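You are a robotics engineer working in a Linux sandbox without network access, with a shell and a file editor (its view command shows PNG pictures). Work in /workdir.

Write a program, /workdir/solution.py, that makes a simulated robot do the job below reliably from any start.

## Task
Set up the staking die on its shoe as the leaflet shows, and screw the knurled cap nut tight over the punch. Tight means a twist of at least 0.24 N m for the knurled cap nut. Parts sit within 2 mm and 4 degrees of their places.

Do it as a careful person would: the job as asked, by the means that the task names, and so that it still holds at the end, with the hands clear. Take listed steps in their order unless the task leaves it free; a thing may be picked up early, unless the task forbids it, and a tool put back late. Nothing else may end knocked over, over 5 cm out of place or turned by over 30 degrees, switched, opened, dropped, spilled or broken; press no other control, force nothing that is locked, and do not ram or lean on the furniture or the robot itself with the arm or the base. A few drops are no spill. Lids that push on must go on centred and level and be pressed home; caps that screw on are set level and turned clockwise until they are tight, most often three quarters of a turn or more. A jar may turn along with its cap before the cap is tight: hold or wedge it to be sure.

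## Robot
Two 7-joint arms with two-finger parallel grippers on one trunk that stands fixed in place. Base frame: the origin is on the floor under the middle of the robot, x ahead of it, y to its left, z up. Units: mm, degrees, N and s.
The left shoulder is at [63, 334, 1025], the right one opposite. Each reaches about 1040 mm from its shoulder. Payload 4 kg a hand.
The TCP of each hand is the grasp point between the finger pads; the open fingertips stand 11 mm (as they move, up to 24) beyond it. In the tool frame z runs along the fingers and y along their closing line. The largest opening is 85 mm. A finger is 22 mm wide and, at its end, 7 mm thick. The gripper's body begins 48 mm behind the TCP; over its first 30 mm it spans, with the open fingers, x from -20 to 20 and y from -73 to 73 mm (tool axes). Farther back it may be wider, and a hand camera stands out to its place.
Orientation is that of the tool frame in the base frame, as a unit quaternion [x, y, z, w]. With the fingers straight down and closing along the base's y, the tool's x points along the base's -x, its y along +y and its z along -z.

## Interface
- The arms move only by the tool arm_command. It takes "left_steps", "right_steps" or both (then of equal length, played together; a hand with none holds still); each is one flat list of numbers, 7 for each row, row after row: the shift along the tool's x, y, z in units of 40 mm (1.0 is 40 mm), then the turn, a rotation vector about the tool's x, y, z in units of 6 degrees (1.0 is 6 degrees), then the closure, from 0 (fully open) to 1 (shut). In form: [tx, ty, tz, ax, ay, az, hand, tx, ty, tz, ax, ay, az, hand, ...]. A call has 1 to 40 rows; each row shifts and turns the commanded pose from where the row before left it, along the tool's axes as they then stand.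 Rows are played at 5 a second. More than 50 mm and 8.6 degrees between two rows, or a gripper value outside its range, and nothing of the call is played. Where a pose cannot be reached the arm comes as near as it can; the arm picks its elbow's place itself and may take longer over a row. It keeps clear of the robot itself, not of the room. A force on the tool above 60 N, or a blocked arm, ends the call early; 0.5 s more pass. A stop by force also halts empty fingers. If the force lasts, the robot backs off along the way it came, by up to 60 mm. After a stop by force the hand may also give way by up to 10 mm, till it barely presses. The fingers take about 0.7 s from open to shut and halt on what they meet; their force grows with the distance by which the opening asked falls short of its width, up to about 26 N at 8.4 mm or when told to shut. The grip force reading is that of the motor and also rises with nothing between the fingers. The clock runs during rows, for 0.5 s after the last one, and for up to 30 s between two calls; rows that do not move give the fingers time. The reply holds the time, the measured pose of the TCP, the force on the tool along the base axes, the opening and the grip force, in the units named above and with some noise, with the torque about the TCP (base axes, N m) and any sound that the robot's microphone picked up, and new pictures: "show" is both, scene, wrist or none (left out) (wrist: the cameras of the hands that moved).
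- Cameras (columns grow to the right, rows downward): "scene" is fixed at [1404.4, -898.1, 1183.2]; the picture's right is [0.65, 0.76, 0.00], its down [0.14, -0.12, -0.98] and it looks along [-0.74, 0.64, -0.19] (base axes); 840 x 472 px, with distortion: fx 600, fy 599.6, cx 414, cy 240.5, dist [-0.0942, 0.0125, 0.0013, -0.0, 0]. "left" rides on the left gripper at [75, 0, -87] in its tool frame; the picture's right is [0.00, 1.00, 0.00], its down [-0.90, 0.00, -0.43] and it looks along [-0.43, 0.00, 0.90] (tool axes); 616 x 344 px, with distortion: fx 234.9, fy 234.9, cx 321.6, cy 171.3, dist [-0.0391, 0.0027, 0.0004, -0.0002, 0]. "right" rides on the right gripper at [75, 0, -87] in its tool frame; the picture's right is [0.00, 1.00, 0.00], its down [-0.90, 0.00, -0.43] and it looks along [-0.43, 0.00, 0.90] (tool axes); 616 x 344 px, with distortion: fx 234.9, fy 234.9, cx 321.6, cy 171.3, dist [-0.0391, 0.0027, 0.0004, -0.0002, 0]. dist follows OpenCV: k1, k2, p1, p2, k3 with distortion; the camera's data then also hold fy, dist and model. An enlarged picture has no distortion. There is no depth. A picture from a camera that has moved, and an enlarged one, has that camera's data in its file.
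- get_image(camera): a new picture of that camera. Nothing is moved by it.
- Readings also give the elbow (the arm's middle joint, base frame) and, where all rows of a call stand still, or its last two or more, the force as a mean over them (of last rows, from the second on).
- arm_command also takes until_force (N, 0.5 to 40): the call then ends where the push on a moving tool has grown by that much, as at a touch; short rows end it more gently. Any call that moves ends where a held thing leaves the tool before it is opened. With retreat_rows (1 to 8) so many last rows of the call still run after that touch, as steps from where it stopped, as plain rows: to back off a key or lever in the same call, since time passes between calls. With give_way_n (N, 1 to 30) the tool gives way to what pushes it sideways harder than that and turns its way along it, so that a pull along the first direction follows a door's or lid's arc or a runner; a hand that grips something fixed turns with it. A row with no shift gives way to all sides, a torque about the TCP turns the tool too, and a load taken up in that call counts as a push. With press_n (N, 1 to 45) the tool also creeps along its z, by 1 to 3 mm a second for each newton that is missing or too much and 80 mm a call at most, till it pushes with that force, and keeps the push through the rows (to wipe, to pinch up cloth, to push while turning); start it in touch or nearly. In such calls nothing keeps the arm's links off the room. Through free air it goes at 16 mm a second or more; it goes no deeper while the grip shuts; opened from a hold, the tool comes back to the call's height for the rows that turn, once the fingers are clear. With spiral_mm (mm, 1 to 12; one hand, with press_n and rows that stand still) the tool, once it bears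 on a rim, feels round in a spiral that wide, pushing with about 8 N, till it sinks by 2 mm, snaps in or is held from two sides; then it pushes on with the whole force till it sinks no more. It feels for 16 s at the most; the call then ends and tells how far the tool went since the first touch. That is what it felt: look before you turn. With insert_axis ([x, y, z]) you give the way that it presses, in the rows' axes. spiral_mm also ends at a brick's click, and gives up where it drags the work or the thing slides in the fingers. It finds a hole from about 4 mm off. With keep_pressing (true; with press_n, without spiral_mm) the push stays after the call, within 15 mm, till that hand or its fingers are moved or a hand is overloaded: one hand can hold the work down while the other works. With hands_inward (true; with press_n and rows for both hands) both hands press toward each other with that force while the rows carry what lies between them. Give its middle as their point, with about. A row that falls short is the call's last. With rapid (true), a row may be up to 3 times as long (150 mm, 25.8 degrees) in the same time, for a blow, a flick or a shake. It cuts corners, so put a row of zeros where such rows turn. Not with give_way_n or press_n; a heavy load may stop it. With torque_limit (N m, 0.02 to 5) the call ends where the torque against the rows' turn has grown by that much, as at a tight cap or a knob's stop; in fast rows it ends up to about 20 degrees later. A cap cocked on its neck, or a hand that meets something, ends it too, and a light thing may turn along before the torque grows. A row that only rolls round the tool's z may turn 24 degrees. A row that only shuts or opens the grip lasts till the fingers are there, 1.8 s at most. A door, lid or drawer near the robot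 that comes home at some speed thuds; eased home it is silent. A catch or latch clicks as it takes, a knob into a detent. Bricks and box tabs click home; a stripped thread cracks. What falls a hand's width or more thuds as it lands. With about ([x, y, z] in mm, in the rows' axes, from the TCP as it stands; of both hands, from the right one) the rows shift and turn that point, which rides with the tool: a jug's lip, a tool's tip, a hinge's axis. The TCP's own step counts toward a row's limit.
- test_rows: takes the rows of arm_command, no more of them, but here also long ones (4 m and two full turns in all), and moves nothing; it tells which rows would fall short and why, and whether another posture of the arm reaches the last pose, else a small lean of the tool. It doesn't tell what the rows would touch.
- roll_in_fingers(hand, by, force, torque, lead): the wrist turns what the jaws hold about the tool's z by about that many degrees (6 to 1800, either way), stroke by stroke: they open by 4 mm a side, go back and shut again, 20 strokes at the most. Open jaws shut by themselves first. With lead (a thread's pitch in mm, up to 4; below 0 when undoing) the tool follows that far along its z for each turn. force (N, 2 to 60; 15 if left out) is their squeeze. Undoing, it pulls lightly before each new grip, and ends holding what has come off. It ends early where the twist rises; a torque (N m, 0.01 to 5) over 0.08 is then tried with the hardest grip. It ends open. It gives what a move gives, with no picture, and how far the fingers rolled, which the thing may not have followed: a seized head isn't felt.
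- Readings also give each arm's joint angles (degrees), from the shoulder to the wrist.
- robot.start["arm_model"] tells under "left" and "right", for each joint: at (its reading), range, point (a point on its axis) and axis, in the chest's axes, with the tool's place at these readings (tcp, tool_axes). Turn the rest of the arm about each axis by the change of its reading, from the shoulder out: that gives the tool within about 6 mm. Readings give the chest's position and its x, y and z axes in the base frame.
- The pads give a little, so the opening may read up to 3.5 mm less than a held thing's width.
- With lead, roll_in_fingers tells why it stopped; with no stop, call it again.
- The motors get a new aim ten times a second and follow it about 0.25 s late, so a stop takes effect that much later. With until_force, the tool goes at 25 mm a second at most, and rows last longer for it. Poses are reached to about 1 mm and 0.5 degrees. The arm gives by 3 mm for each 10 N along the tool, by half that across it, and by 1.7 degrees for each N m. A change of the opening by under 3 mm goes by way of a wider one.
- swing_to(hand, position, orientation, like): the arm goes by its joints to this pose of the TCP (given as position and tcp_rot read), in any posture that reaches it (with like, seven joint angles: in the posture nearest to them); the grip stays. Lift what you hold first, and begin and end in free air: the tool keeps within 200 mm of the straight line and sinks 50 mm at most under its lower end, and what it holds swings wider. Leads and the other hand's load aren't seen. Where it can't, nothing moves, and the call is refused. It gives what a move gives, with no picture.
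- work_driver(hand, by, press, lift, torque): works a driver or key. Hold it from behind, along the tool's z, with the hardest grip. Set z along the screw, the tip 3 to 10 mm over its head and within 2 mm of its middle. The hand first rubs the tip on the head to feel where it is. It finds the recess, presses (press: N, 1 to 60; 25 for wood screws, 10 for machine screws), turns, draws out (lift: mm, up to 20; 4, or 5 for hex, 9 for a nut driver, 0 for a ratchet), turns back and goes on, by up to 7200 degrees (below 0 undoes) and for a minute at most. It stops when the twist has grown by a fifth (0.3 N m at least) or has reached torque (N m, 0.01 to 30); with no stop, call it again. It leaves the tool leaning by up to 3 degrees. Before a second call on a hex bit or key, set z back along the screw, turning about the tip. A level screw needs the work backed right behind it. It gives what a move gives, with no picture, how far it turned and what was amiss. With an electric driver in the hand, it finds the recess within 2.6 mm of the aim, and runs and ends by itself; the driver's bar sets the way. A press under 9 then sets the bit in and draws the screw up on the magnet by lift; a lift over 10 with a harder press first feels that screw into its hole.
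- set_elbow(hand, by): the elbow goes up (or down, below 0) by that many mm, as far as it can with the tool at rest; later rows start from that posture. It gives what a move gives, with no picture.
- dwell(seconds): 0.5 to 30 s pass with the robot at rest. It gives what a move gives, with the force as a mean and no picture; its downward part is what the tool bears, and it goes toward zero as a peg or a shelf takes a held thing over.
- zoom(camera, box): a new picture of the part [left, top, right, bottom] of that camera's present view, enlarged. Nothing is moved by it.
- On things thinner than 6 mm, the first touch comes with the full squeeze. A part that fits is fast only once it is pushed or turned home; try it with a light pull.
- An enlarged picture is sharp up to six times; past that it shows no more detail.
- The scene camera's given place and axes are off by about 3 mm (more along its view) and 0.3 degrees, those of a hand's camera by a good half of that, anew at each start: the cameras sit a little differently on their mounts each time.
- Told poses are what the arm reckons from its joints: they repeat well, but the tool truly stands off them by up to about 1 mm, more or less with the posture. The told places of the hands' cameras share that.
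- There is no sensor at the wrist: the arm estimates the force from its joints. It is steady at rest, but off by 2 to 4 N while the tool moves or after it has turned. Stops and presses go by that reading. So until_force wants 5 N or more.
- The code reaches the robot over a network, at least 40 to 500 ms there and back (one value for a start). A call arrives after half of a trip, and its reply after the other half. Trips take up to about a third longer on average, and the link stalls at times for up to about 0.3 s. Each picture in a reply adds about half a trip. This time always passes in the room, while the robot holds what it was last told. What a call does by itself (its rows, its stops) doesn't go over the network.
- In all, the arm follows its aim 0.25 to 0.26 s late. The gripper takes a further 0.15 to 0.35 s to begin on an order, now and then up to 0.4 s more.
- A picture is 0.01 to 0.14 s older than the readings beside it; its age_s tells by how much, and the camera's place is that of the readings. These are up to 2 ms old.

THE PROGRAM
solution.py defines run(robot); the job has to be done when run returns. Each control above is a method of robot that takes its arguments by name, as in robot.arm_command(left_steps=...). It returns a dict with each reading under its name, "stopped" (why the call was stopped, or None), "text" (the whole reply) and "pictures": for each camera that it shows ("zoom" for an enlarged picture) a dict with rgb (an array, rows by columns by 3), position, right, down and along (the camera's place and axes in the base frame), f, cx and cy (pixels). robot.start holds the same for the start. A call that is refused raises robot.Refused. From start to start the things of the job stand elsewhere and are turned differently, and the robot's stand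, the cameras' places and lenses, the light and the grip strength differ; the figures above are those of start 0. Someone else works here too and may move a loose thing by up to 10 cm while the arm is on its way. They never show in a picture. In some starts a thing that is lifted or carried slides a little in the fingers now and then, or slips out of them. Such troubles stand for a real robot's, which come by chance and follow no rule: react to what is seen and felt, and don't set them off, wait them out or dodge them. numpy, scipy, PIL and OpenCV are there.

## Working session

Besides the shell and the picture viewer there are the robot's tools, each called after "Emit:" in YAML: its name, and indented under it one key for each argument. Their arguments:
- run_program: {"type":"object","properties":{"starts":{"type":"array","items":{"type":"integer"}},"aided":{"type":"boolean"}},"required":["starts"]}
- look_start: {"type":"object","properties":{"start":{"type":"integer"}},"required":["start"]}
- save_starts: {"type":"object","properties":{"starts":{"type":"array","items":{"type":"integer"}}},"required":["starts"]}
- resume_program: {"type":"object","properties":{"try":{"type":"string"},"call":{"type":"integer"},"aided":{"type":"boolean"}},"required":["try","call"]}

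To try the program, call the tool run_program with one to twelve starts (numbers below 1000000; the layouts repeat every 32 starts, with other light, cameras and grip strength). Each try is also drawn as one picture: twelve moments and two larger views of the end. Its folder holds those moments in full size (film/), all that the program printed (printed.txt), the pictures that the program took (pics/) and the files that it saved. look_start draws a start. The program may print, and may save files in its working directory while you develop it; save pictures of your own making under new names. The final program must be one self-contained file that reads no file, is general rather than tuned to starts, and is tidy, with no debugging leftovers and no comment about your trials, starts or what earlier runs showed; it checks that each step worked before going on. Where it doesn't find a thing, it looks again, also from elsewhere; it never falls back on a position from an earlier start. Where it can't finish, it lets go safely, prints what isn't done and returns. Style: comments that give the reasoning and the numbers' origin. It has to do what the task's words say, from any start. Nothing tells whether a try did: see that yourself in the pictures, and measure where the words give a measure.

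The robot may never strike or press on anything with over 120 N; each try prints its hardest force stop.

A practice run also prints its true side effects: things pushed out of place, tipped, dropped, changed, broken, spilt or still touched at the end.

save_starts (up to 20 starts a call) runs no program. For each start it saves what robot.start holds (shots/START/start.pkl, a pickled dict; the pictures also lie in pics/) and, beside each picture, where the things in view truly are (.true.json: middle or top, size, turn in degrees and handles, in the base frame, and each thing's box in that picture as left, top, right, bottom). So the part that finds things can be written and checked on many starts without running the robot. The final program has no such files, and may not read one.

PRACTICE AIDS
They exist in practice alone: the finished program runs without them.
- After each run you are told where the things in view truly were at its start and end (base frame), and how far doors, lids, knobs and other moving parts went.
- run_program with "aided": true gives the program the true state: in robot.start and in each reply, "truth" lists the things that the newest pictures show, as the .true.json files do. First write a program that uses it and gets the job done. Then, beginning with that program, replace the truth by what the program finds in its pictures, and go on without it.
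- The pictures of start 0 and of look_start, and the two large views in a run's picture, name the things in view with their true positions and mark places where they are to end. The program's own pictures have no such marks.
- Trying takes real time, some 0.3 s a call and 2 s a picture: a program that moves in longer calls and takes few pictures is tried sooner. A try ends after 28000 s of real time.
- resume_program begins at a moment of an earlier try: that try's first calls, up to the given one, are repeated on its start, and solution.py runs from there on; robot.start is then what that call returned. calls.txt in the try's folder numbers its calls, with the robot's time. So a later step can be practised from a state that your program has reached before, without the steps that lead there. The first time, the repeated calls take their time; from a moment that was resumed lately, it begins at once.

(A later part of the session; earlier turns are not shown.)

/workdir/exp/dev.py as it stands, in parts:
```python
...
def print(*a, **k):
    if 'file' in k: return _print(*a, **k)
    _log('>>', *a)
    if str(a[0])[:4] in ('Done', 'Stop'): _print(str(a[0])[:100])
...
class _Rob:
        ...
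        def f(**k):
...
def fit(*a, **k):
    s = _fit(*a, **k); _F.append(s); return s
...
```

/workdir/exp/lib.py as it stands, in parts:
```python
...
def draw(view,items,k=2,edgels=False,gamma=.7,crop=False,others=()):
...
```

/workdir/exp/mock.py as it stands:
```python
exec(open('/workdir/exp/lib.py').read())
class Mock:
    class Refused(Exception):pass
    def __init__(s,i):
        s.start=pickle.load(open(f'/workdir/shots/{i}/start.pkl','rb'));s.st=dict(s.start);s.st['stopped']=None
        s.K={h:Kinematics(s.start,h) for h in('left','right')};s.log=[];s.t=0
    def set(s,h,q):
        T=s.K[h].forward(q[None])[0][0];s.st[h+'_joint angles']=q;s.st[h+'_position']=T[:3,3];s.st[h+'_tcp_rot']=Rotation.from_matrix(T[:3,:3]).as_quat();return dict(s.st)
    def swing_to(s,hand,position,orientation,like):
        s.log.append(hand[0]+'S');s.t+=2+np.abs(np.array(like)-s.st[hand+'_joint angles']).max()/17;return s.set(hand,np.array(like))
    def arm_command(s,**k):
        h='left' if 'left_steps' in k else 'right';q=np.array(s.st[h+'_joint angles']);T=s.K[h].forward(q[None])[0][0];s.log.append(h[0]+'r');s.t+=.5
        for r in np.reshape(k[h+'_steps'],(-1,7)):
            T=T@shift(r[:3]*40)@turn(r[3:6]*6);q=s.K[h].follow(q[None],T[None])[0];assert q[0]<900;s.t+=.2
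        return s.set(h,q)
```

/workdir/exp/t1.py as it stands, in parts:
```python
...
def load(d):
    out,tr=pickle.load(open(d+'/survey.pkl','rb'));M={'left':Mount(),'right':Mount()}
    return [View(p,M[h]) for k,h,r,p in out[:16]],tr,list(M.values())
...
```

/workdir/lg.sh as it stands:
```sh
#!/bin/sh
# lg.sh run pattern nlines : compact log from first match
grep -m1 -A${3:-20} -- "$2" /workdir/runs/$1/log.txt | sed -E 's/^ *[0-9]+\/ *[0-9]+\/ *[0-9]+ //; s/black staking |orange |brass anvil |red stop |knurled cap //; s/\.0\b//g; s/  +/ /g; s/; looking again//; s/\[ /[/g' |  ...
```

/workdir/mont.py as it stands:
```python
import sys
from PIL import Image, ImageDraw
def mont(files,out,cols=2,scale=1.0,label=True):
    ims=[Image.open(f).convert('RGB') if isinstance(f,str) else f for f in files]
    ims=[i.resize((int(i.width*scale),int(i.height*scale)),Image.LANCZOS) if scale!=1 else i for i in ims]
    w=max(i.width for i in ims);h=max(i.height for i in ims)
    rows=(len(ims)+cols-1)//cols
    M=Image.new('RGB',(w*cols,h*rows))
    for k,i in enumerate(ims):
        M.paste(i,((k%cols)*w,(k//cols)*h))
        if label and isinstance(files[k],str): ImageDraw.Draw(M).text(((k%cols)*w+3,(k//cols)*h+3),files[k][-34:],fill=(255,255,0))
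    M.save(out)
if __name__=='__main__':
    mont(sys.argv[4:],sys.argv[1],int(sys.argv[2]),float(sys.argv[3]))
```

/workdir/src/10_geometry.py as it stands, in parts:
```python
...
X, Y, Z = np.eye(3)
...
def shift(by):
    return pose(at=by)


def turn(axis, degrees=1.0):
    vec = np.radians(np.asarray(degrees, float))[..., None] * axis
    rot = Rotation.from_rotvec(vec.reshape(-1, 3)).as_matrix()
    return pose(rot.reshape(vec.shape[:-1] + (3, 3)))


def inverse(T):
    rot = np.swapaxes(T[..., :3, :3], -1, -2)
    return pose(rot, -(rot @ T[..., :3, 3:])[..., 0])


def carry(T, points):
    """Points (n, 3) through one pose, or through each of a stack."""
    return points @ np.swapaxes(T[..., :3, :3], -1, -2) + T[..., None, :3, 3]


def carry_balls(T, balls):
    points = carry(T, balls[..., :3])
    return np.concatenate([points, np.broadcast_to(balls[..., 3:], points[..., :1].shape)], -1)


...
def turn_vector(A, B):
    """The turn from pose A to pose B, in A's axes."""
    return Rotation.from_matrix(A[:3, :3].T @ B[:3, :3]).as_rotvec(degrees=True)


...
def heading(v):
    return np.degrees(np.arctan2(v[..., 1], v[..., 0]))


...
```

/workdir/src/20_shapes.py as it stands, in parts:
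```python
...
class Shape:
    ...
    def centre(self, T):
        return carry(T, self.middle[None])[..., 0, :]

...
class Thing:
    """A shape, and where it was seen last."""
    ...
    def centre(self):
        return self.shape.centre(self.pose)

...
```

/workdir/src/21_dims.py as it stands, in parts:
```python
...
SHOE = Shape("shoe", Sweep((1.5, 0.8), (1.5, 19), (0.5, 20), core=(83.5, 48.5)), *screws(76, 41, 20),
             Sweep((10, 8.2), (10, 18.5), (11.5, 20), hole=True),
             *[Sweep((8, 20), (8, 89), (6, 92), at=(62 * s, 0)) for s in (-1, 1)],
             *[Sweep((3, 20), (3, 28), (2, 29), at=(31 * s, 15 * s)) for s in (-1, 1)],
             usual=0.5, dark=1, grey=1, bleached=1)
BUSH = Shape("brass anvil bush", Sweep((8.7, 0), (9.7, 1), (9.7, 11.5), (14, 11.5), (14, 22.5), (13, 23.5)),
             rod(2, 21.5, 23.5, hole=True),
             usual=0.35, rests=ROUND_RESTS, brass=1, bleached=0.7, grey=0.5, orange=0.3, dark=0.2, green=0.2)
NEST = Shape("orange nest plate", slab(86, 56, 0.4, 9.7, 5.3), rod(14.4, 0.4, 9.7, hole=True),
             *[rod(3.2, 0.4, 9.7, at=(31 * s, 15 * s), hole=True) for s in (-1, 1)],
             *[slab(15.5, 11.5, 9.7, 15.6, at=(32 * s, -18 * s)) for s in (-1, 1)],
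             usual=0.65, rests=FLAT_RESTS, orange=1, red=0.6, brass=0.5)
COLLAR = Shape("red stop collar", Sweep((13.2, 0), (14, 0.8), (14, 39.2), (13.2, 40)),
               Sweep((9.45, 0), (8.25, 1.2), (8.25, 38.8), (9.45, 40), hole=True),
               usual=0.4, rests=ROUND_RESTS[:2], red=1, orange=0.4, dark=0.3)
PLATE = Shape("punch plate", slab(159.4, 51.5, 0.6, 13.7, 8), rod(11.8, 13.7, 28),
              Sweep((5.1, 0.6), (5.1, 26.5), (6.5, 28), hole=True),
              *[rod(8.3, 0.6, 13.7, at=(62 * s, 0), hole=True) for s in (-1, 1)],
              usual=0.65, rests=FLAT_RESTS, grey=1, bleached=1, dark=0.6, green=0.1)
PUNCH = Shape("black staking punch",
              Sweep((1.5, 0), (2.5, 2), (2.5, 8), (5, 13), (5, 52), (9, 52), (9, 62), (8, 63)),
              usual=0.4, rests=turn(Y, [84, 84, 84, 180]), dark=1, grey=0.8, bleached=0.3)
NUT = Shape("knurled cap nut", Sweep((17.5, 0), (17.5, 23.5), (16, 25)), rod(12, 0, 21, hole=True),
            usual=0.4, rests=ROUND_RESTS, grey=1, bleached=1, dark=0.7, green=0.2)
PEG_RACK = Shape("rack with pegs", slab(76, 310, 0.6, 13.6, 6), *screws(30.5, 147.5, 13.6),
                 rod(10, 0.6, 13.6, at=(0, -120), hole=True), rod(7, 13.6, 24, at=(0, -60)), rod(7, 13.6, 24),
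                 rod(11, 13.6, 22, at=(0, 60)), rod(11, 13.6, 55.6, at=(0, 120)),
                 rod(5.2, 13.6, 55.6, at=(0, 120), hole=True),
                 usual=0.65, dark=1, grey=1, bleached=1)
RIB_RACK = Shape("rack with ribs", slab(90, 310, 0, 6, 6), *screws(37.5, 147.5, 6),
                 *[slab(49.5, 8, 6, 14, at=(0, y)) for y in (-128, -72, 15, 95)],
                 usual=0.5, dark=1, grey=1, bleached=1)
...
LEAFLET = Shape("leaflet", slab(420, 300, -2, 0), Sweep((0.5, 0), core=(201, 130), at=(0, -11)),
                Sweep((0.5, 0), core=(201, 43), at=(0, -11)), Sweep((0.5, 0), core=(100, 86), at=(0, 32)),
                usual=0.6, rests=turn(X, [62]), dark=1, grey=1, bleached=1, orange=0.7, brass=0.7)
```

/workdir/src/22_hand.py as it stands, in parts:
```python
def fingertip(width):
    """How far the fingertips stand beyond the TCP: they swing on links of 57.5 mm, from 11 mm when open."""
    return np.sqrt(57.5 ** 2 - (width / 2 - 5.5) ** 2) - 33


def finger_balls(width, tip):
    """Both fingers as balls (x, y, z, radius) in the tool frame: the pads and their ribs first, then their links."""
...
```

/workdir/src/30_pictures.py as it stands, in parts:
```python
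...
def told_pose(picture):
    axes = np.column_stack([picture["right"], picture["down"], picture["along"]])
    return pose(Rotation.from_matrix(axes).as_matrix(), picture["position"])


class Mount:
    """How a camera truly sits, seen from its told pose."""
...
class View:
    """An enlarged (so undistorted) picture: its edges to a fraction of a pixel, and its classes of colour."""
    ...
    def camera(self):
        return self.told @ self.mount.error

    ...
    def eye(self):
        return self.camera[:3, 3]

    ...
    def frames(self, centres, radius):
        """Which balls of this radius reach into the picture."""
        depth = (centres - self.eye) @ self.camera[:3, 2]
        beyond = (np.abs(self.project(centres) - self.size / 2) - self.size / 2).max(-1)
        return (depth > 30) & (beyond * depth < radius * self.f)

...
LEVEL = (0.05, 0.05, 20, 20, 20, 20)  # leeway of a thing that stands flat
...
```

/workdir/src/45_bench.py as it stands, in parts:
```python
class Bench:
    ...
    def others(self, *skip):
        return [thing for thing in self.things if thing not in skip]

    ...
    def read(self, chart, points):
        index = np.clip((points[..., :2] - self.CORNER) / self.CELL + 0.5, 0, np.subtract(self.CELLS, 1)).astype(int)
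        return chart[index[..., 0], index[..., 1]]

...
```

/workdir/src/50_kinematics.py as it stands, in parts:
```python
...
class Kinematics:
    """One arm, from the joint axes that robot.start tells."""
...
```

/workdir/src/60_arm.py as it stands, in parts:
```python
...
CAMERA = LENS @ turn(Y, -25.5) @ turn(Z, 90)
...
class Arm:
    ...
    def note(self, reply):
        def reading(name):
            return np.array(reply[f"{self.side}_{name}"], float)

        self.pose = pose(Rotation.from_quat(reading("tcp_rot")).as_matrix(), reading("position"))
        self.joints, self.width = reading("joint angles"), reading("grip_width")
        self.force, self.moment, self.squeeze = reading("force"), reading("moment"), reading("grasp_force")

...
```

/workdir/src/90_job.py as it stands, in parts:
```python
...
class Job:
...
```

```bash
cd /workdir && ./lg.sh 032_start398 "c98 inspect" 4 140; echo; ./lg.sh 032_start402 "c392 twist" 200 140 | grep -v moments; echo; ./lg.sh 032_start406 "inspect black" 70 120 | grep -v creep; echo; ./lg.sh 032_start387 "c201" 2; grep -B2 c201 runs/032_start387/log.txt | cut -c1-150; grep -B1 "c42  *says" runs/032_start387/log.txt | cut -c1-300; ls runs/032_start397/snap* runs/032_start387/snap2* runs/032_start395/snap2*| xargs -n1 basename | tr '\n' ' '
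```

```text
c98 inspect nest plate False [615.8 55. 768.1] y-0 t0.1 0.10/-22 0.08/-35 [([548, -33, 748], 180)]
c103 add nest plate [548.8 -33.2 747.4] y169 t179.8 0.68/710 0.68/710
c109 inspect nest plate True [548.7 -33.5 747.8] y169 t179.9 0.78/833 0.78/833 [([548, -33, 748], 180)]
c109 >> nest plate: the fingers find no room to take it
c115 inspect nest plate True [548.9 -33.6 747.9] y-11 t179.8 0.74/801 0.74/801 [([548, -33, 748], 180)]

c392 twist 0.52 left [30]
c399 drift [0.3 -0.3 -2.7] [-0.1 -0. -0. ] 0.44/908
c399 inspect nut True [564.3 55.7 833.1] y179 t0.6 0.67/365 0.66/361 [([565, 55, 830], 0)]
c402 creep short 0.3 [0.3 -0.5 -0.3]
c427 creep short 0.7 [-0.8 0.1 -0.6]
c549 twist 0.55 left [-21]
c556 drift [0.5 -0.2 -2.5] [-0.4 -0.1 -0. ] 0.39/683
c556 inspect nut True [564.1 54.9 832.7] y-168 t0.4 0.63/341 0.63/340 [([565, 55, 830], 0)]
c559 creep short 0.3 [-0.7 -0.1 1.5]
c584 creep short 0.5 [0. 0. 0.1]
c706 twist 0.54 left [64]
c714 drift [0.2 -0. -0.5] [0. -0. -0.] 0.41/680
c714 inspect nut True [564.1 55.4 831. ] y177 t0.5 0.64/346 0.64/345 [([565, 55, 830], 0)]
c714 >> Done: the die is set up, and the cap nut is home and stands a twist of 0.54 N m.
c715 end

c191 inspect punch True [627. -81.7 746.7] y-26 t84.6 0.54/234 0.54/233 [([630, -82, 747], 84)]
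c191 plan right cost 0.9 w18 lean 2 th 83 
c197 took 17 28.8 last look 0.54/130
c199 REFUSED swing_to it found no way there; nothing [array([19.5, 53.2, -3.9, 43.9, 1.4, 84.7, 132.2])] [18.1 53.4 -0.1
c203 load shift [-0.8 0.2 1.2] turn [-0. -0.7 0.1] [563.4 107.1 868.1] y-97 t0.9 0.55/114 0.55/114 [([564, 105, 868], 1)
c204 drift [0. 0. 0.] [0. 0. 0.] 0.12/38
c216 drift [0. -0.5 -0.2] [-0.1 -0.2 -0.1] 0.39/675
c216 inspect punch True [559.4 109.8 811.5] y-100 t11.5 0.43/102 0.42/98 [([565, 105, 807], 0)]
c216 plan right cost 1.5 w18 lean 26 th 38 
c222 took 17.8 28.9 last look 0.48/69
c225 load shift [-4.6 0. -1.9] turn [0. -9.9 0. ] [559.3 108.8 865.7] y-97 t10.2 0.41/48 0.43/43 [([570, 100, 864], 11)]
c226 drift [0.5 0.5 -0.7] [0. -0.1 0.1] 0.30/221
c226 >> punch: it has slid too far in the fingers
c228 load shift [6.8 0.7 8.6] turn [0.1 18.3 0.1] [511.7 -23.4 764.2] y-88 t65.6 0.63/64 0.44/57 [([512, -26, 763], 63)]
c232 load shift [1. -0.1 0.4] turn [-0. 2.7 -0. ] [512.9 -24.1 802. ] y-114 t7.7 0.48/57 0.43/49 [([514, -25, 802], 7)]
c243 inspect punch False [512. -24.5 770.5] y-113 t10.3 0.35/65 0.31/53 [([535, -46, 747], 84)]
c247 add punch [533.5 -44.9 746.9] y-43 t83.9 0.33/110 0.33/110
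c253 inspect punch True [533.9 -45.3 746.5] y-43 t84.2 0.53/226 0.52/222 [([535, -46, 747], 84)]
c253 plan right cost 0.9 w18 lean 2 th 82 
c258 took 17.8 28.9 last look 0.52/124
c260 REFUSED swing_to it found no way there; nothing [array([25.9, 26.8, -1.7, 94.2, -0.9, 59.5, 109.8])] [11.6 55.5 0.5
c264 load shift [-0.3 -0.1 1. ] turn [-0. -0.9 0.2] [562.8 106.9 866.6] y54 t1.1 0.57/119 0.57/119 [([563, 105, 866], 1)
c265 drift [0. 0. 0.] [0. 0. 0.] 0.11/35
c277 drift [0. -0.5 -0.2] [-0.1 -0.1 -0.1] 0.39/677
c277 inspect punch True [557.3 104.2 809. ] y-126 t11.5 0.45/108 0.43/103 [([564, 105, 807], 0)]
c277 plan right cost 1.8 w18 lean 19 th 30 
c283 took 18.1 28.8 last look 0.53/76
c288 load shift [5. 0.2 -1.3] turn [0. 4.7 0. ] [566.1 105. 870.9] y-141 t4.6 0.44/55 0.49/51 [([570, 104, 867], 12)]
c289 drift [0.4 0.1 -0.5] [-0. -0. -0.] 0.34/275
c291 load shift [6.7 -0. -1.5] turn [0. 8.9 0. ] [568.9 105.6 870.2] y-141 t8.7 0.37/48 0.39/44 [([567, 105, 862], 7)]
c292 drift [0.3 0.3 -0.7] [-0. -0.1 -0. ] 0.31/250
c294 load shift [-13.4 -0.2 0.5] turn [-0. -20.9 -0. ] [551.4 106.1 862.5] y-139 t21 0.39/45 0.27/34 [([561, 105, 859], 
c295 drift [0.3 0.1 -0.4] [-0. -0.1 -0. ] 0.35/318
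c297 load shift [2.8 -1. -7.7] turn [-0.1 -0.5 -0.1] [561.7 106.2 874.5] y-141 t0.4 0.51/55 0.45/53 [([574, 105, 867], 1
c298 drift [0.6 0.3 -0.7] [0. -0.1 -0. ] 0.30/212
c298 >> punch: it has slid too far in the fingers
c302 load shift [1.1 0.7 7.2] turn [0.1 6. 0.1] [516.4 224.7 770.3] y-180 t78.1 0.41/40 0.40/40 [([517, 224, 760], 58)]
c307 load shift [7.2 -0.3 -0.4] turn [-0. 11.5 -0. ] [509.2 230.2 805.6] y-21 t11.2 0.37/42 0.37/35 [([508, 233, 799], 2
c309 load shift [-1.7 0.2 4.9] turn [0. 0.8 0. ] [512.9 223.9 797.5] y-22 t0.9 0.33/36 0.28/31 [([512, 226, 795], 9)]
c321 inspect punch False [512.5 224.6 773.2] y-22 t0.5 0.34/85 0.34/85 [([528, 201, 747], 84)]
c325 add punch [525.3 201.1 745.4] y-57 t84.6 0.41/161 0.41/159
c331 inspect punch False [525.3 201.1 745.4] y-57 t84.6 0.33/109 0.32/108 [([528, 201, 747], 84)]
c357 add punch [525.2 201. 749.1] y-57 t84.6 0.34/105 0.33/97
c365 inspect punch False [525.2 201. 749.1] y-57 t84.6 0.32/107 0.30/91 [([528, 201, 747], 84)]
c369 add punch [428.2 -193.3 771.7] y121 t121.7 0.30/55 0.30/52
c375 inspect punch False [428.2 -193.3 771.7] y121 t121.7 0.11/-12 0.10/-14 [([528, 201, 747], 84)]
c379 add punch [525.8 200.5 749.2] y-57 t84.5 0.33/110 0.33/110
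c385 inspect punch False [525.8 200.5 749.2] y-57 t84.5 0.41/159 0.32/102 [([528, 201, 747], 84)]
c389 add punch [274.3 -218.1 769.9] y-107 t115.8 0.26/70 0.35/40
c399 inspect punch False [274.3 -218.1 769.9] y-107 t115.8 0.10/-17 0.10/-24 [([528, 201, 747], 84)]
c403 add punch [515.3 204.4 757. ] y-54 t89.2 0.30/52 0.29/52
c409 inspect punch False [515.3 204.4 757. ] y-54 t89.2 0.34/117 0.34/114 [([528, 201, 747], 84)]
c413 add punch [1009.4 83. 777.7] y79 t171.7 0.33/32 0.33/31
c419 inspect punch False [1009.4 83. 777.7] y79 t171.7 0.17/13 0.15/8 [([528, 201, 747], 84)]
c423 add punch [904.9 318.6 765.4] y-122 t152.3 0.28/48 0.28/46
c430 inspect punch False [904.9 318.6 765.4] y-122 t152.3 0.22/46 0.22/35 [([528, 201, 747], 84)]
c434 add punch [526.1 201.2 749.8] y-57 t83.7 0.30/98 0.30/94
c441 inspect punch False [526.1 201.2 749.8] y-57 t83.7 0.40/154 0.40/149 [([528, 201, 747], 84)]
c467 add punch [525.7 200.6 748.7] y-57 t84.1 0.36/113 0.34/105
c475 inspect punch False [525.7 200.6 748.7] y-57 t84.1 0.36/125 0.35/121 [([528, 201, 747], 84)]
c479 add punch [525.1 199.4 748.2] y-57 t86.4 0.39/109 0.39/107
c487 inspect punch False [525.1 199.4 748.2] y-57 t86.4 0.37/135 0.37/132 [([528, 201, 747], 84)]
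c491 add punch [525.1 198.5 749.4] y-57 t84.2 0.24/62 0.24/61

c201 >> punch: the right arm found no clear way
c205 load shift [-1. 0.6 -1.4] turn [0.3 0.2 -0.6] [513. 25.1 777.8] y1 t84.2 0.54/110 0.53/110 [([513, 24, 778], 84)]
c207 creep short 1.8 [-0.6 -3. 3.7]
 406/ 653/ 63 c199 creep short 0.6 [-1.5 -1.4  1.2]
 407/ 654/ 63 c200 took 17.9 33.8 last look 0.55/128
 408/ 660/ 66 c201 >> black staking punch: the right arm found no clear way; looking again
  38/  76/  9 c28 add shoe [563.9 156.8 785.2] y-180 t0.0 0.49/2398 0.49/2397
  92/ 139/  9 c42   says ['right hand out of reach, approached as far as the arm can: row 5 (row 5: the arm would meet the other arm; short by 19.0 mm and 0.0 degrees)']
snap209.gz snap216.gz snap232.gz snap239.gz snap246.gz snap259.gz snap266.gz snap208.gz snap215.gz snap222.gz snap237.gz snap244.gz snap261.gz snap269.gz snap275.gz snap288.gz snap295.gz snap043.gz snap052.gz snap065.gz snap072.gz snap078.gz snap092.gz snap100.gz snap108.gz snap117.gz snap124.gz snap130.gz snap145.gz snap152.gz snap158.gz snap159.gz snap165.gz snap166.gz snap172.gz snap173.gz snap179.gz snap180.gz snap186.gz snap187.gz snap193.gz snap194.gz snap200.gz snap201.gz snap207.gz snap208.gz snap214.gz snap215.gz snap221.gz snap222.gz snap228.gz snap229.gz snap235.gz snap236.gz snap242.gz snap243.gz snap249.gz 
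```

View /workdir/runs/032_start398/film.png

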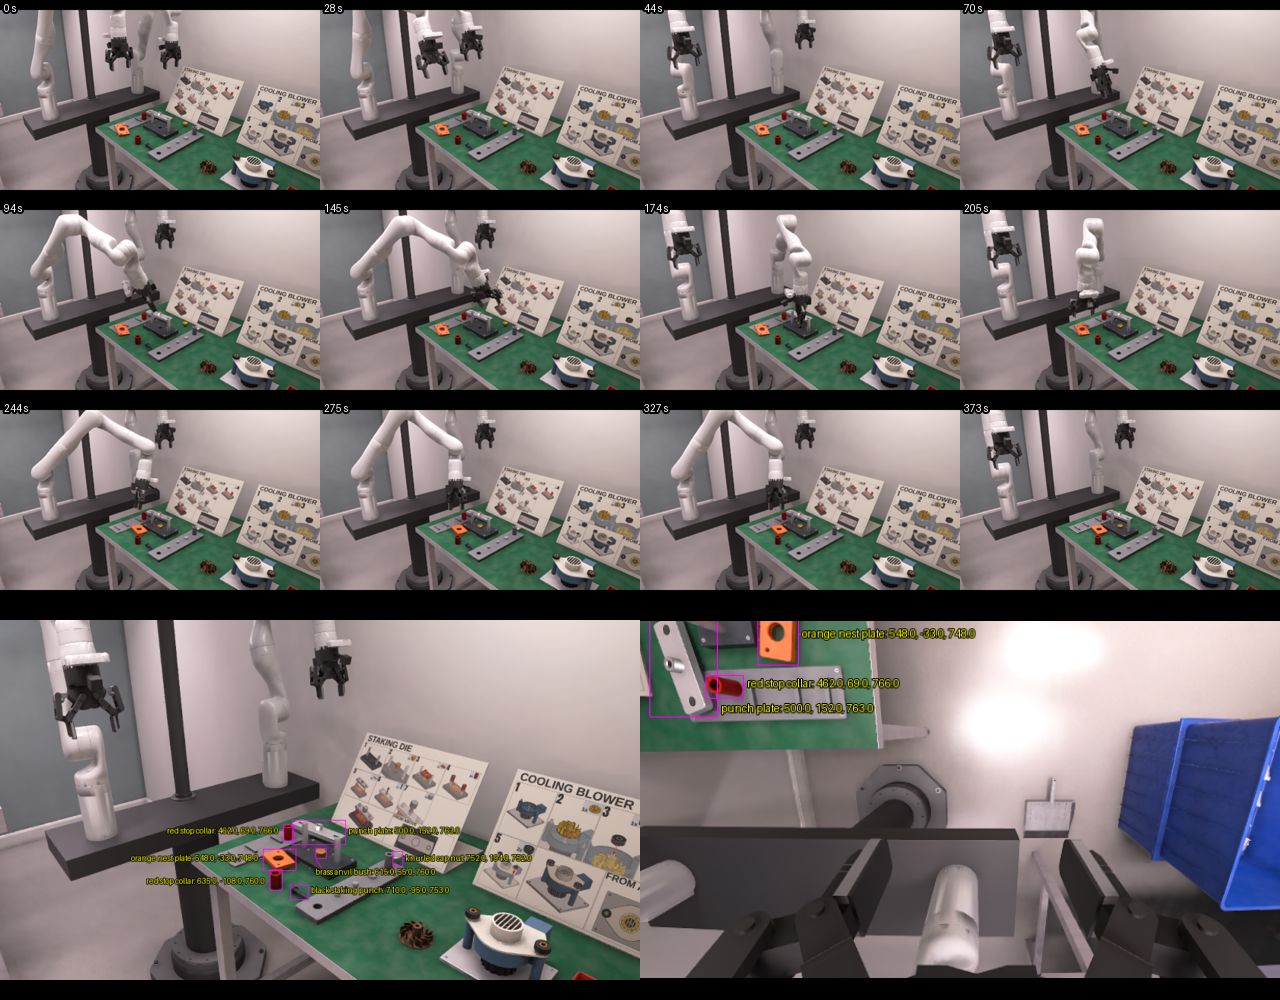

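```bash
cd /workdir && python3 mont.py v/a1.png 1 0.9 runs/032_start406/d216_insp.jpg runs/032_start406/d331_insp.jpg runs/032_start406/d385_insp.jpg; python3 mont.py v/a2.png 2 0.9 runs/032_start406/d203_load.jpg runs/032_start406/d225_load.jpg runs/032_start406/d228_load.jpg runs/032_start406/d294_load.jpg; ls runs/032_start402/pics | head -4; grep -c zoom runs/032_start402/calls.txt; ls runs/032_start402/pics | grep -c png
```

```text
000_left.json
000_left.png
000_right.json
000_right.png
128
131
```

View /workdir/v/a1.png

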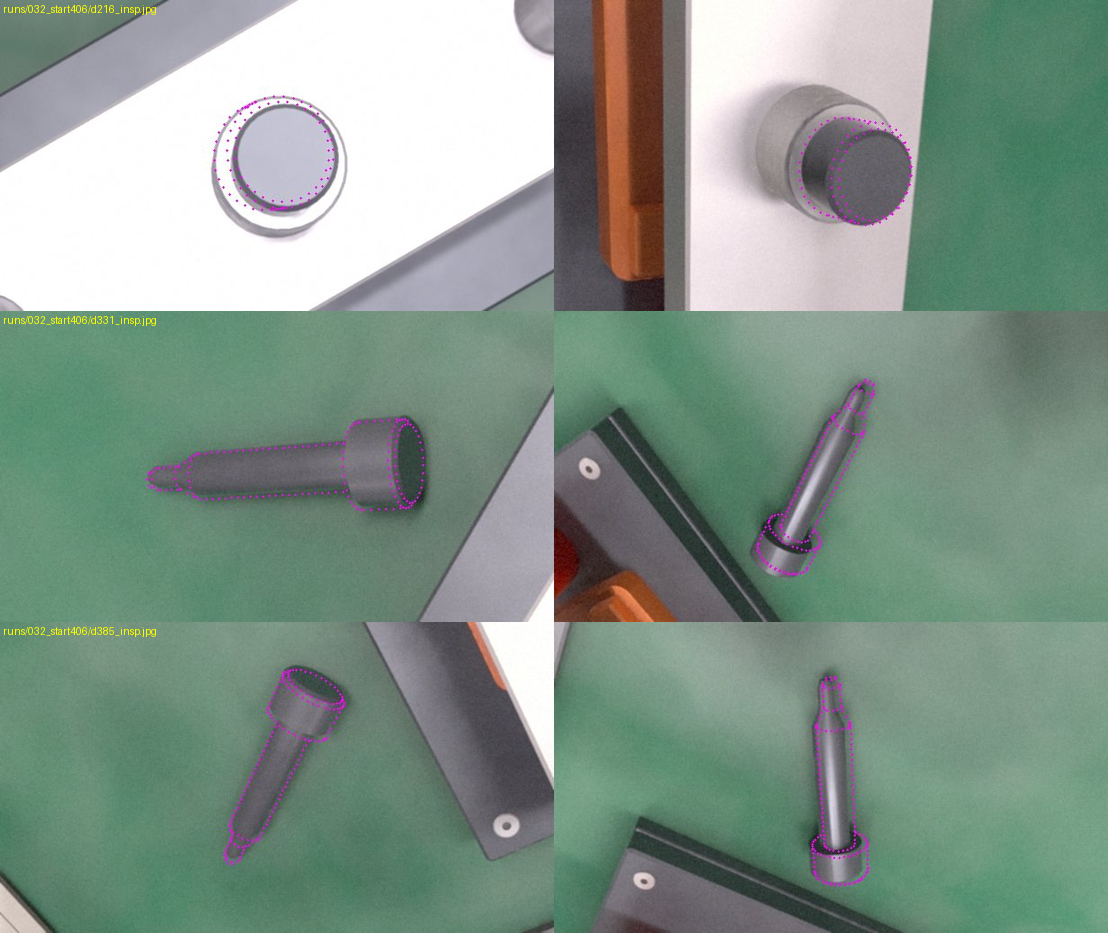

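View /workdir/v/a2.png

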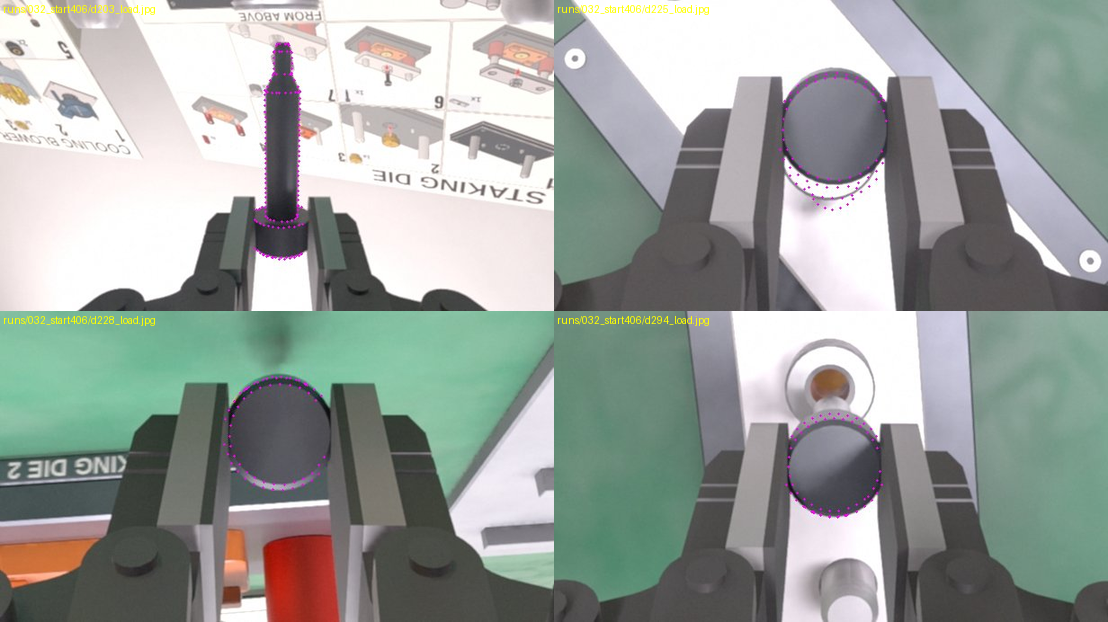

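```bash
cd /workdir && cat > exp/rp.py <<'EOF'
exec(open('/workdir/exp/mock.py').read())
import gzip,re
SH={s.name:s for s in [SHOE,LEAFLET,PEG_RACK,RIB_RACK,PLATE,NEST,COLLAR,BUSH,NUT,PUNCH]}
class Run:
    def __init__(s,name):
        s.d=d='/workdir/runs/'+name;s.name=name
        calls=[int(l.split()[0]) for l in open(d+'/calls.txt') if l.split()[-1]=='zoom']
        s.files=dict(zip(calls,sorted(glob.glob(d+'/pics/*_zoom.json'),key=lambda f:int(f.split('/')[-1].split('_')[0]))))
        s.start,s.rows=pickle.load(open(d+'/rows.pkl','rb'));s.mounts={h:Mount() for h in('left','right')}
        s.snaps={int(f.split('snap')[1][:-3]):f for f in glob.glob(d+'/snap*')}
        b,shoe,_,arms=pickle.load(gzip.open(s.snaps[min(s.snaps)]));s.shoe=b['things'][shoe][1];s.err=[a[0] for a in arms]
        for m,e in zip(s.mounts.values(),s.err):m.error=e
        s.rec=pickle.load(open(d+'/rec.pkl','rb'));s.side={};s.calls=calls
        s.told={n:told_pose(json.load(open(f))) for n,f in s.files.items()}
        for n in calls[:16]:s.side[n]='left' if s.told[n][1,3]>0 else 'right'
        for i,n in enumerate(calls[16:22]):s.side[n]='left' if i<3 else 'right'
        for r in s.rec:
            for v in r['views']:
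                for n,T in s.told.items():
                    for h,e in zip(s.mounts,s.err):
                        if abs(n-r['n'])<14 and np.abs(T@e-v['camera'])[:3,3].max()<.35 and n not in s.side:s.side[n]=h
            del r['views']
        x,y=s.shoe[:2,3];yaw=round(heading(s.shoe[:3,0])/45)*45
        s.true=shift([579.6,-7,740] if yaw%90 else [round((x-15)/50)*50+15,round((y-5)/50)*50+5,740])@turn(Z,yaw)
    def view(s,n,width=85):
        p=json.load(open(s.files[n]));p['rgb']=np.array(Image.open(s.files[n][:-4]+'png').convert('RGB'))
        return View(p,s.mounts[s.side[n]],carry_balls(s.told[n]@inverse(CAMERA),finger_balls(width,fingertip(width))+[0,0,0,.7]))
    def before(s,n,k):return [c for c in s.calls if c<=n][-k:]
    def job(s,n):
        r=Mock.__new__(Mock);r.start=dict(s.start);r.st=dict(s.start);r.st['stopped']=None;r.K={h:Kinematics(s.start,h) for h in s.mounts};r.log=[];r.t=0
        j=Job(r);b,shoe,settled,arms=pickle.load(gzip.open(s.snaps[n]))
        T=b['things']=[Thing(SH[n],p) for n,p in b['things']];b['lost_at']={SH[n]:p for n,p in b['lost_at'].items()}
        j.bench.__dict__.update(b);j.eyes.shoe=T[shoe];j.settled=[T[i] for i in settled]
        j.bench.inland=j.bench.inland.astype(float);j.bench.clutter=[(h,d.astype(float)) for h,d in j.bench.clutter]
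        for a,(m,c,q) in zip(j.arms,arms):a.mount.error=m;a.note(r.set(a.side,q))
        return j
def runs(pat):return [Run(d.split('/')[-1]) for d in sorted(glob.glob('/workdir/runs/'+pat+'*')) if glob.glob(d+'/snap*')]
EOF
cat > exp/t5.py <<'EOF'
exec(open('/workdir/exp/rp.py').read())
np.set_printoptions(precision=1)
for R in runs('032_start40[26]')+runs('032_start396'):
    print(R.name,(R.shoe-R.true)[:3,3],[(e[:3,3],10*turn_vector(np.eye(4),e)) for e in R.err])
    for n in R.calls[16:22]:
        v=R.view(n);s=fit(SHOE,R.shoe,[v],[],3,.01,size_known=0.0001);d=SHOE.centre(s.pose)-SHOE.centre(R.shoe)
        print(' ',R.side[n][0],v.eye-R.shoe[:3,3],'cam d',d@v.camera[:3,:3],10*turn_vector(R.shoe,s.pose),'%.2f/%.0f'%s[1:],'abs',(SHOE.centre(s.pose)-SHOE.centre(R.true))@v.camera[:3,:3])
EOF
export OMP_NUM_THREADS=1; python3 exp/t5.py
```

```text
032_start402 [-0.5  0.2 -0.4] [(array([ 0.7,  1.6, -3.8]), array([-0.4,  1. , -0.6])), (array([ 0.4, -1.1,  1. ]), array([0.3, 0.2, 1.4]))]
  l [ -94.7 -161.2  231.4] cam d [-0.3  0.1  0.8] [-0.9 -0.5 -0.5] 0.40/699 abs [-0.7  0.5  1.2]
  l [-187.8    3.5  232.2] cam d [-0.1 -0.1  0.7] [ 0.6 -0.   0.1] 0.49/820 abs [ 0.6 -0.1  0.7]
  l [ 44.3  80.1 293.7] cam d [ 0.2 -0.1  0.4] [0.1 0.5 0.1] 0.51/955 abs [ 0.7 -0.   0.7]
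  r [  -2.1 -181.3  228. ] cam d [ 0.1 -0.1 -0.4] [ 0.3 -0.2 -0.1] 0.55/944 abs [ 0.5 -0.5  0. ]
  r [ -92.1 -157.3  227.6] cam d [-0.4  0.  -0.4] [0.7 0.3 0. ] 0.52/997 abs [ 0.1  0.3 -0.1]
  r [-120.3   70.7  264.3] cam d [ 0.1  0.2 -0.5] [-0.2 -0.1  0.1] 0.45/832 abs [ 0.4 -0.3 -0.5]
032_start406 [-1.7  0.8 -0.3] [(array([-0.1,  0.5, -0.5]), array([-2.1,  0.4,  1.2])), (array([-0.6,  1.6, -2.4]), array([-2.5,  0.3, -0.8]))]
  l [ -90.  -160.5  227.3] cam d [ 0.3  0.9 -1.8] [ 3.4 -1.6 -0.4] 0.39/650 abs [-1.   2.1 -1.5]
  l [-117.4  -68.7  264.7] cam d [-0.5 -0.8 -0.3] [-0.5  0.7  0.3] 0.46/864 abs [ 1.2 -0.1 -0.5]
  l [ 70.9 119.9 263.8] cam d [ 0.7 -0.9  0.3] [-3.1  5.  -3.1] 0.44/782 abs [ 2.5 -1.   0.7]
  r [  94.8 -159.9  229.6] cam d [-1.   0.3 -0.1] [-0.8 -0.6 -0.2] 0.51/964 abs [0.1 0.8 1.3]
  r [  1.6 -89.2 290.8] cam d [ 0.1 -0.5  0. ] [-0.6 -0.9 -0.4] 0.45/795 abs [-0.4  1.   0.9]
  r [-157.4   92.8  229.8] cam d [0.9 0.4 1.3] [-1.  -0.3  0.3] 0.46/815 abs [ 1.4 -0.8 -0. ]
032_start396 [ 0.5 -0.1 -0. ] [(array([-2.6,  2.6,  1.2]), array([ 1.5, -0.2,  1. ])), (array([-0.6,  0.7, -1. ]), array([-1.5,  1. , -0.1]))]
  l [ -92.8 -160.8  232.4] cam d [ 0.2 -0.  -0.5] [ 0.  -0.1 -0.3] 0.43/757 abs [ 0.6 -0.3 -0.5]
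  l [-179.2   -2.1  235.9] cam d [-0.3  0.2 -0. ] [-0.5 -0.7  0.1] 0.52/909 abs [-0.6  0.2  0.3]
  l [  4.5  87.8 292.9] cam d [-0.  -0.1  0.3] [ 0.2 -0.1  0. ] 0.58/1106 abs [-0.4 -0.2  0.4]
  r [  94.7 -162.3  234.1] cam d [ 0.2 -0.1  0.3] [-0.  -0.4  0.1] 0.42/753 abs [-0.1 -0.3 -0. ]
  r [  1.  -91.8 295.7] cam d [-0.4  0.4  0.5] [ 0.  -0.9 -0.5] 0.44/764 abs [-0.2 -0.   0.3]
  r [-157.8   89.4  233.4] cam d [ 0.2 -0.3 -0.4] [ 0.3 -0.2  0.2] 0.44/766 abs [ 0.1 -0.  -0. ]
```

```bash
cd /workdir && cat > exp/t5.py <<'EOF'
exec(open('/workdir/exp/rp.py').read())
np.set_printoptions(precision=1)
V={'cur':[(5,.5,.4)],'size':[(5,.5,.1)],'x2':[(5,.5,.1),(2,.5,.1)],'loose':[(5,2,.1),(2,.5,.1)],'x3':[(5,1.5,.05),(2.5,1,.05),(1.2,.5,.05)]}
for R in (runs('032')+runs('031'))[int(sys.argv[1])::2]:
    vs=[R.view(n) for n in R.calls[:22]];m=re.search(r'add shoe \[(.*?)\] y(\S+)',open(R.d+'/log.txt').read())
    T0=shift(np.array(m[1].split(),float)-SHOE.centre(R.shoe))@R.shoe
    vs=[v for v in vs if v.frames(SHOE.centre(T0),0)];o=[]
    for k,steps in V.items():
        for x in R.mounts.values():x.error=np.eye(4)
        T=T0
        for w,sl,sz in steps:s=fit(SHOE,T,vs,[],w,sl,LEVEL,mounts=list(R.mounts.values()),size_known=sz);T=s.pose
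        o.append('%s %.0f'%((T-R.true)[:3,3],s.merit))
    print(R.name[-3:],*o,sep=' | ',flush=True)
EOF
export OMP_NUM_THREADS=1; (python3 exp/t5.py 0 > /tmp/a & python3 exp/t5.py 1 > /tmp/b; wait); cat /tmp/a /tmp/b
```

```text
387 | [-1.2  1.5 -0.1] 7697 | [-1.2  1.5 -0.1] 7697 | [-1.2  1.5 -0.3] 7699 | [-1.2  1.5 -0.2] 7701 | [-1.2  1.5 -0.3] 7701
391 | [-0.1  0.9 -0.6] 7049 | [-0.1  0.8 -0.7] 7045 | [-0.1  0.8 -0.7] 7050 | [-0.1  0.8 -0.7] 7051 | [-0.1  0.8 -0.7] 7050
396 | [ 0.5 -0.1 -0. ] 6512 | [ 0.4 -0.1 -0.1] 6512 | [ 0.4 -0.1 -0. ] 6511 | [ 0.4 -0.1 -0.1] 6511 | [ 0.4 -0.1 -0.1] 6512
398 | [ 0.8 -0.   0.1] 7597 | [ 0.8 -0.   0.1] 7596 | [ 0.8 -0.   0.1] 7593 | [ 0.8 -0.   0.1] 7594 | [ 0.8 -0.   0.1] 7594
403 | [-0.6  0.5 -0.2] 7334 | [-0.6  0.5 -0.3] 7335 | [-0.6  0.5 -0.3] 7339 | [-0.6  0.5 -0.3] 7338 | [-0.6  0.5 -0.3] 7339
406 | [-1.7  0.8 -0.3] 6236 | [-1.7  0.7 -0.4] 6234 | [-1.8  0.8 -0.1] 6192 | [-1.8  0.7 -0.3] 6235 | [-1.8  0.7 -0.1] 6190
389 | [ 0.7  0.3 -0.2] 7365 | [ 0.7  0.3 -0.2] 7365 | [ 0.6  0.3 -0.1] 7365 | [ 0.6  0.3 -0.2] 7364 | [ 0.6  0.3 -0.2] 7366
390 | [-0.6 -0.1 -0.6] 7429 | [-0.6 -0.1 -0.7] 7429 | [-0.6 -0.1 -0.6] 7430 | [-0.6 -0.1 -0.6] 7430 | [-0.6 -0.1 -0.6] 7431
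395 | [-0.8 -1.7 -0.7] 7513 | [-0.7 -1.7 -0.7] 7509 | [-0.7 -1.7 -0.9] 7515 | [-0.7 -1.7 -0.8] 7508 | [-0.7 -1.7 -0.9] 7516
397 | [-0.3  0.5  0.2] 6975 | [-0.2  0.4  0.2] 6974 | [-0.2  0.5  0.2] 6982 | [-0.2  0.5  0.2] 6984 | [-0.2  0.5  0.2] 6986
402 | [-0.5  0.2 -0.4] 6951 | [-0.5  0.2 -0.4] 6952 | [-0.5  0.2 -0.2] 6951 | [-0.5  0.2 -0.3] 6950 | [-0.5  0.2 -0.3] 6952
404 | [-0.3  0.7 -0.2] 6956 | [-0.3  0.7 -0.2] 6958 | [-0.3  0.7 -0.4] 6963 | [-0.3  0.7 -0.2] 6962 | [-0.3  0.7 -0.4] 6963
407 | [ 0.2  0.2 -0.8] 7313 | [ 0.2  0.2 -0.8] 7313 | [ 0.2  0.2 -0.7] 7315 | [ 0.2  0.2 -0.7] 7315 | [ 0.2  0.2 -0.7] 7317
399 | [ 0.2 -1.  -1.2] 8594 | [ 0.3 -1.  -1.3] 8595 | [ 0.3 -1.  -1.3] 8594 | [ 0.2 -1.  -1.3] 8595 | [ 0.3 -1.  -1.4] 8597
```

```bash
cd /workdir && cat > exp/t6.py <<'EOF'
exec(open('/workdir/exp/rp.py').read())
for R in runs(sys.argv[1]):
    L=[l.split() for l in open(R.d+'/calls.txt')];t={int(l[0]):float(l[1]) for l in L};k={int(l[0]):l[-1] for l in L}
    D={'swing_to':[],'arm_command':[],'dwell':[]};dt=[]
    for n in R.calls:
        if n+1 in R.told and k[n-1] in D:
            A,B=R.told[n],R.told[n+1];D[k[n-1]].append(np.linalg.norm(carry(A,250*Z[None])-carry(B,250*Z[None])));dt.append(t[n+1]-t[n])
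    print(R.name[-3:],'dt %.2f'%np.median(dt),'age %.2f'%np.mean([json.load(open(R.files[n]))['age_s'] for n in R.calls]),{k[:3]:np.quantile(v,[.5,1]) for k,v in D.items() if v})
EOF
python3 exp/t6.py 032
```

```text
387 dt 0.10 age 0.04 {'swi': array([0.16, 0.19]), 'arm': array([0.12, 0.91])}
390 dt 0.50 age 0.10 {'swi': array([0.1 , 0.22]), 'arm': array([0.13, 0.58])}
391 dt 0.30 age 0.04 {'swi': array([0.13, 0.35]), 'arm': array([0.16, 2.69])}
395 dt 0.10 age 0.11 {'swi': array([0.12, 1.07]), 'arm': array([0.16, 2.03])}
396 dt 0.30 age 0.04 {'swi': array([0.13, 0.39]), 'arm': array([0.12, 0.86])}
397 dt 0.10 age 0.03 {'swi': array([0.14, 0.52]), 'arm': array([0.16, 0.47])}
398 dt 0.10 age 0.03 {'swi': array([0.09, 0.24]), 'arm': array([0.09, 0.58])}
402 dt 0.10 age 0.03 {'swi': array([0.15, 0.47]), 'arm': array([0.11, 3.32])}
403 dt 0.10 age 0.03 {'swi': array([0.13, 0.26]), 'arm': array([0.12, 2.06])}
404 dt 0.30 age 0.04 {'swi': array([0.11, 0.17]), 'arm': array([0.16, 0.61])}
406 dt 0.30 age 0.04 {'swi': array([0.11, 0.18]), 'arm': array([0.16, 1.11])}
407 dt 0.60 age 0.03 {'swi': array([0.17, 0.26]), 'arm': array([0.17, 0.5 ])}
```

```bash
cd /workdir && cat > exp/t7.py <<'EOF'
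exec(open('/workdir/exp/rp.py').read())
R=Run('032_start406');ims=[]
L={int(l.split()[0]):l.split()[-1] for l in open(R.d+'/calls.txt')}
for i,n in enumerate(R.calls[16:22]):
    v=R.view(n);s=fit(SHOE,R.shoe,[v],[],3,.01,size_known=0.0001);draw(v,[(SHOE,s.pose)],1).save('v/t%d.png'%i);print(L[n-1],end=' ')
R=Run('032_start402');j=R.job(min(k for k in R.snaps if k>=392))
for n0 in(399,556,714):
  for n in R.before(n0,4)[1::2]:
    v=R.view(n);s=fit(SHOE,R.shoe,[v],j.bench.others(j.eyes.shoe),3,leeway=(.2,.2,.5,3,3,3),size_known=.05);print(n,R.side[n],L[n-2],v.eye-R.shoe[:3,3],(R.told[n]-R.told[n-1])[:3,3],(SHOE.centre(s.pose)-SHOE.centre(R.shoe))@v.camera[:3,:3],s[1:])
    if n0==399:draw(v,[(SHOE,R.shoe)],2,others=j.bench.others(j.eyes.shoe),crop=616).save('v/u%d.png'%(n==399))
EOF
python3 exp/t7.py; python3 mont.py v/a1.png 2 1 v/t0.png v/t2.png v/u0.png v/u1.png
```

```text
swing_to swing_to arm_command swing_to swing_to arm_command 396 left zoom [-37.55 -61.96 293.46] [0.1 0.  0. ] [-0.34 -1.58  2.98] (np.float64(0.4151141422443417), np.float64(482.53327209177144))
399 left arm_command [ 62.66  36.51 292.92] [-0.1 -0.2  0. ] [-0.38 -0.71  1.11] (np.float64(0.32338444427736035), np.float64(349.5251684239885))
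553 left swing_to [-37.33 -61.97 292.96] [ 0.   0.  -0.1] [-0.36 -3.34  5.92] (np.float64(0.40088396040416013), np.float64(420.6376899326445))
556 left zoom [ 54.87  97.93 273.87] [ 0.  -0.2  0.1] [-0.42 -0.53  0.15] (np.float64(0.3888892369723063), np.float64(384.3480501237133))
711 left arm_command [  -0.79 -112.82  273.94] [0. 0. 0.] [-0.04 -0.27  0.52] (np.float64(0.39072809019927796), np.float64(391.4913047340629))
714 left arm_command [ 55.14  97.57 274.54] [ 0.1 -0.2  0. ] [-0.05 -0.58  0.45] (np.float64(0.38576599658063115), np.float64(380.5360726083205))
```

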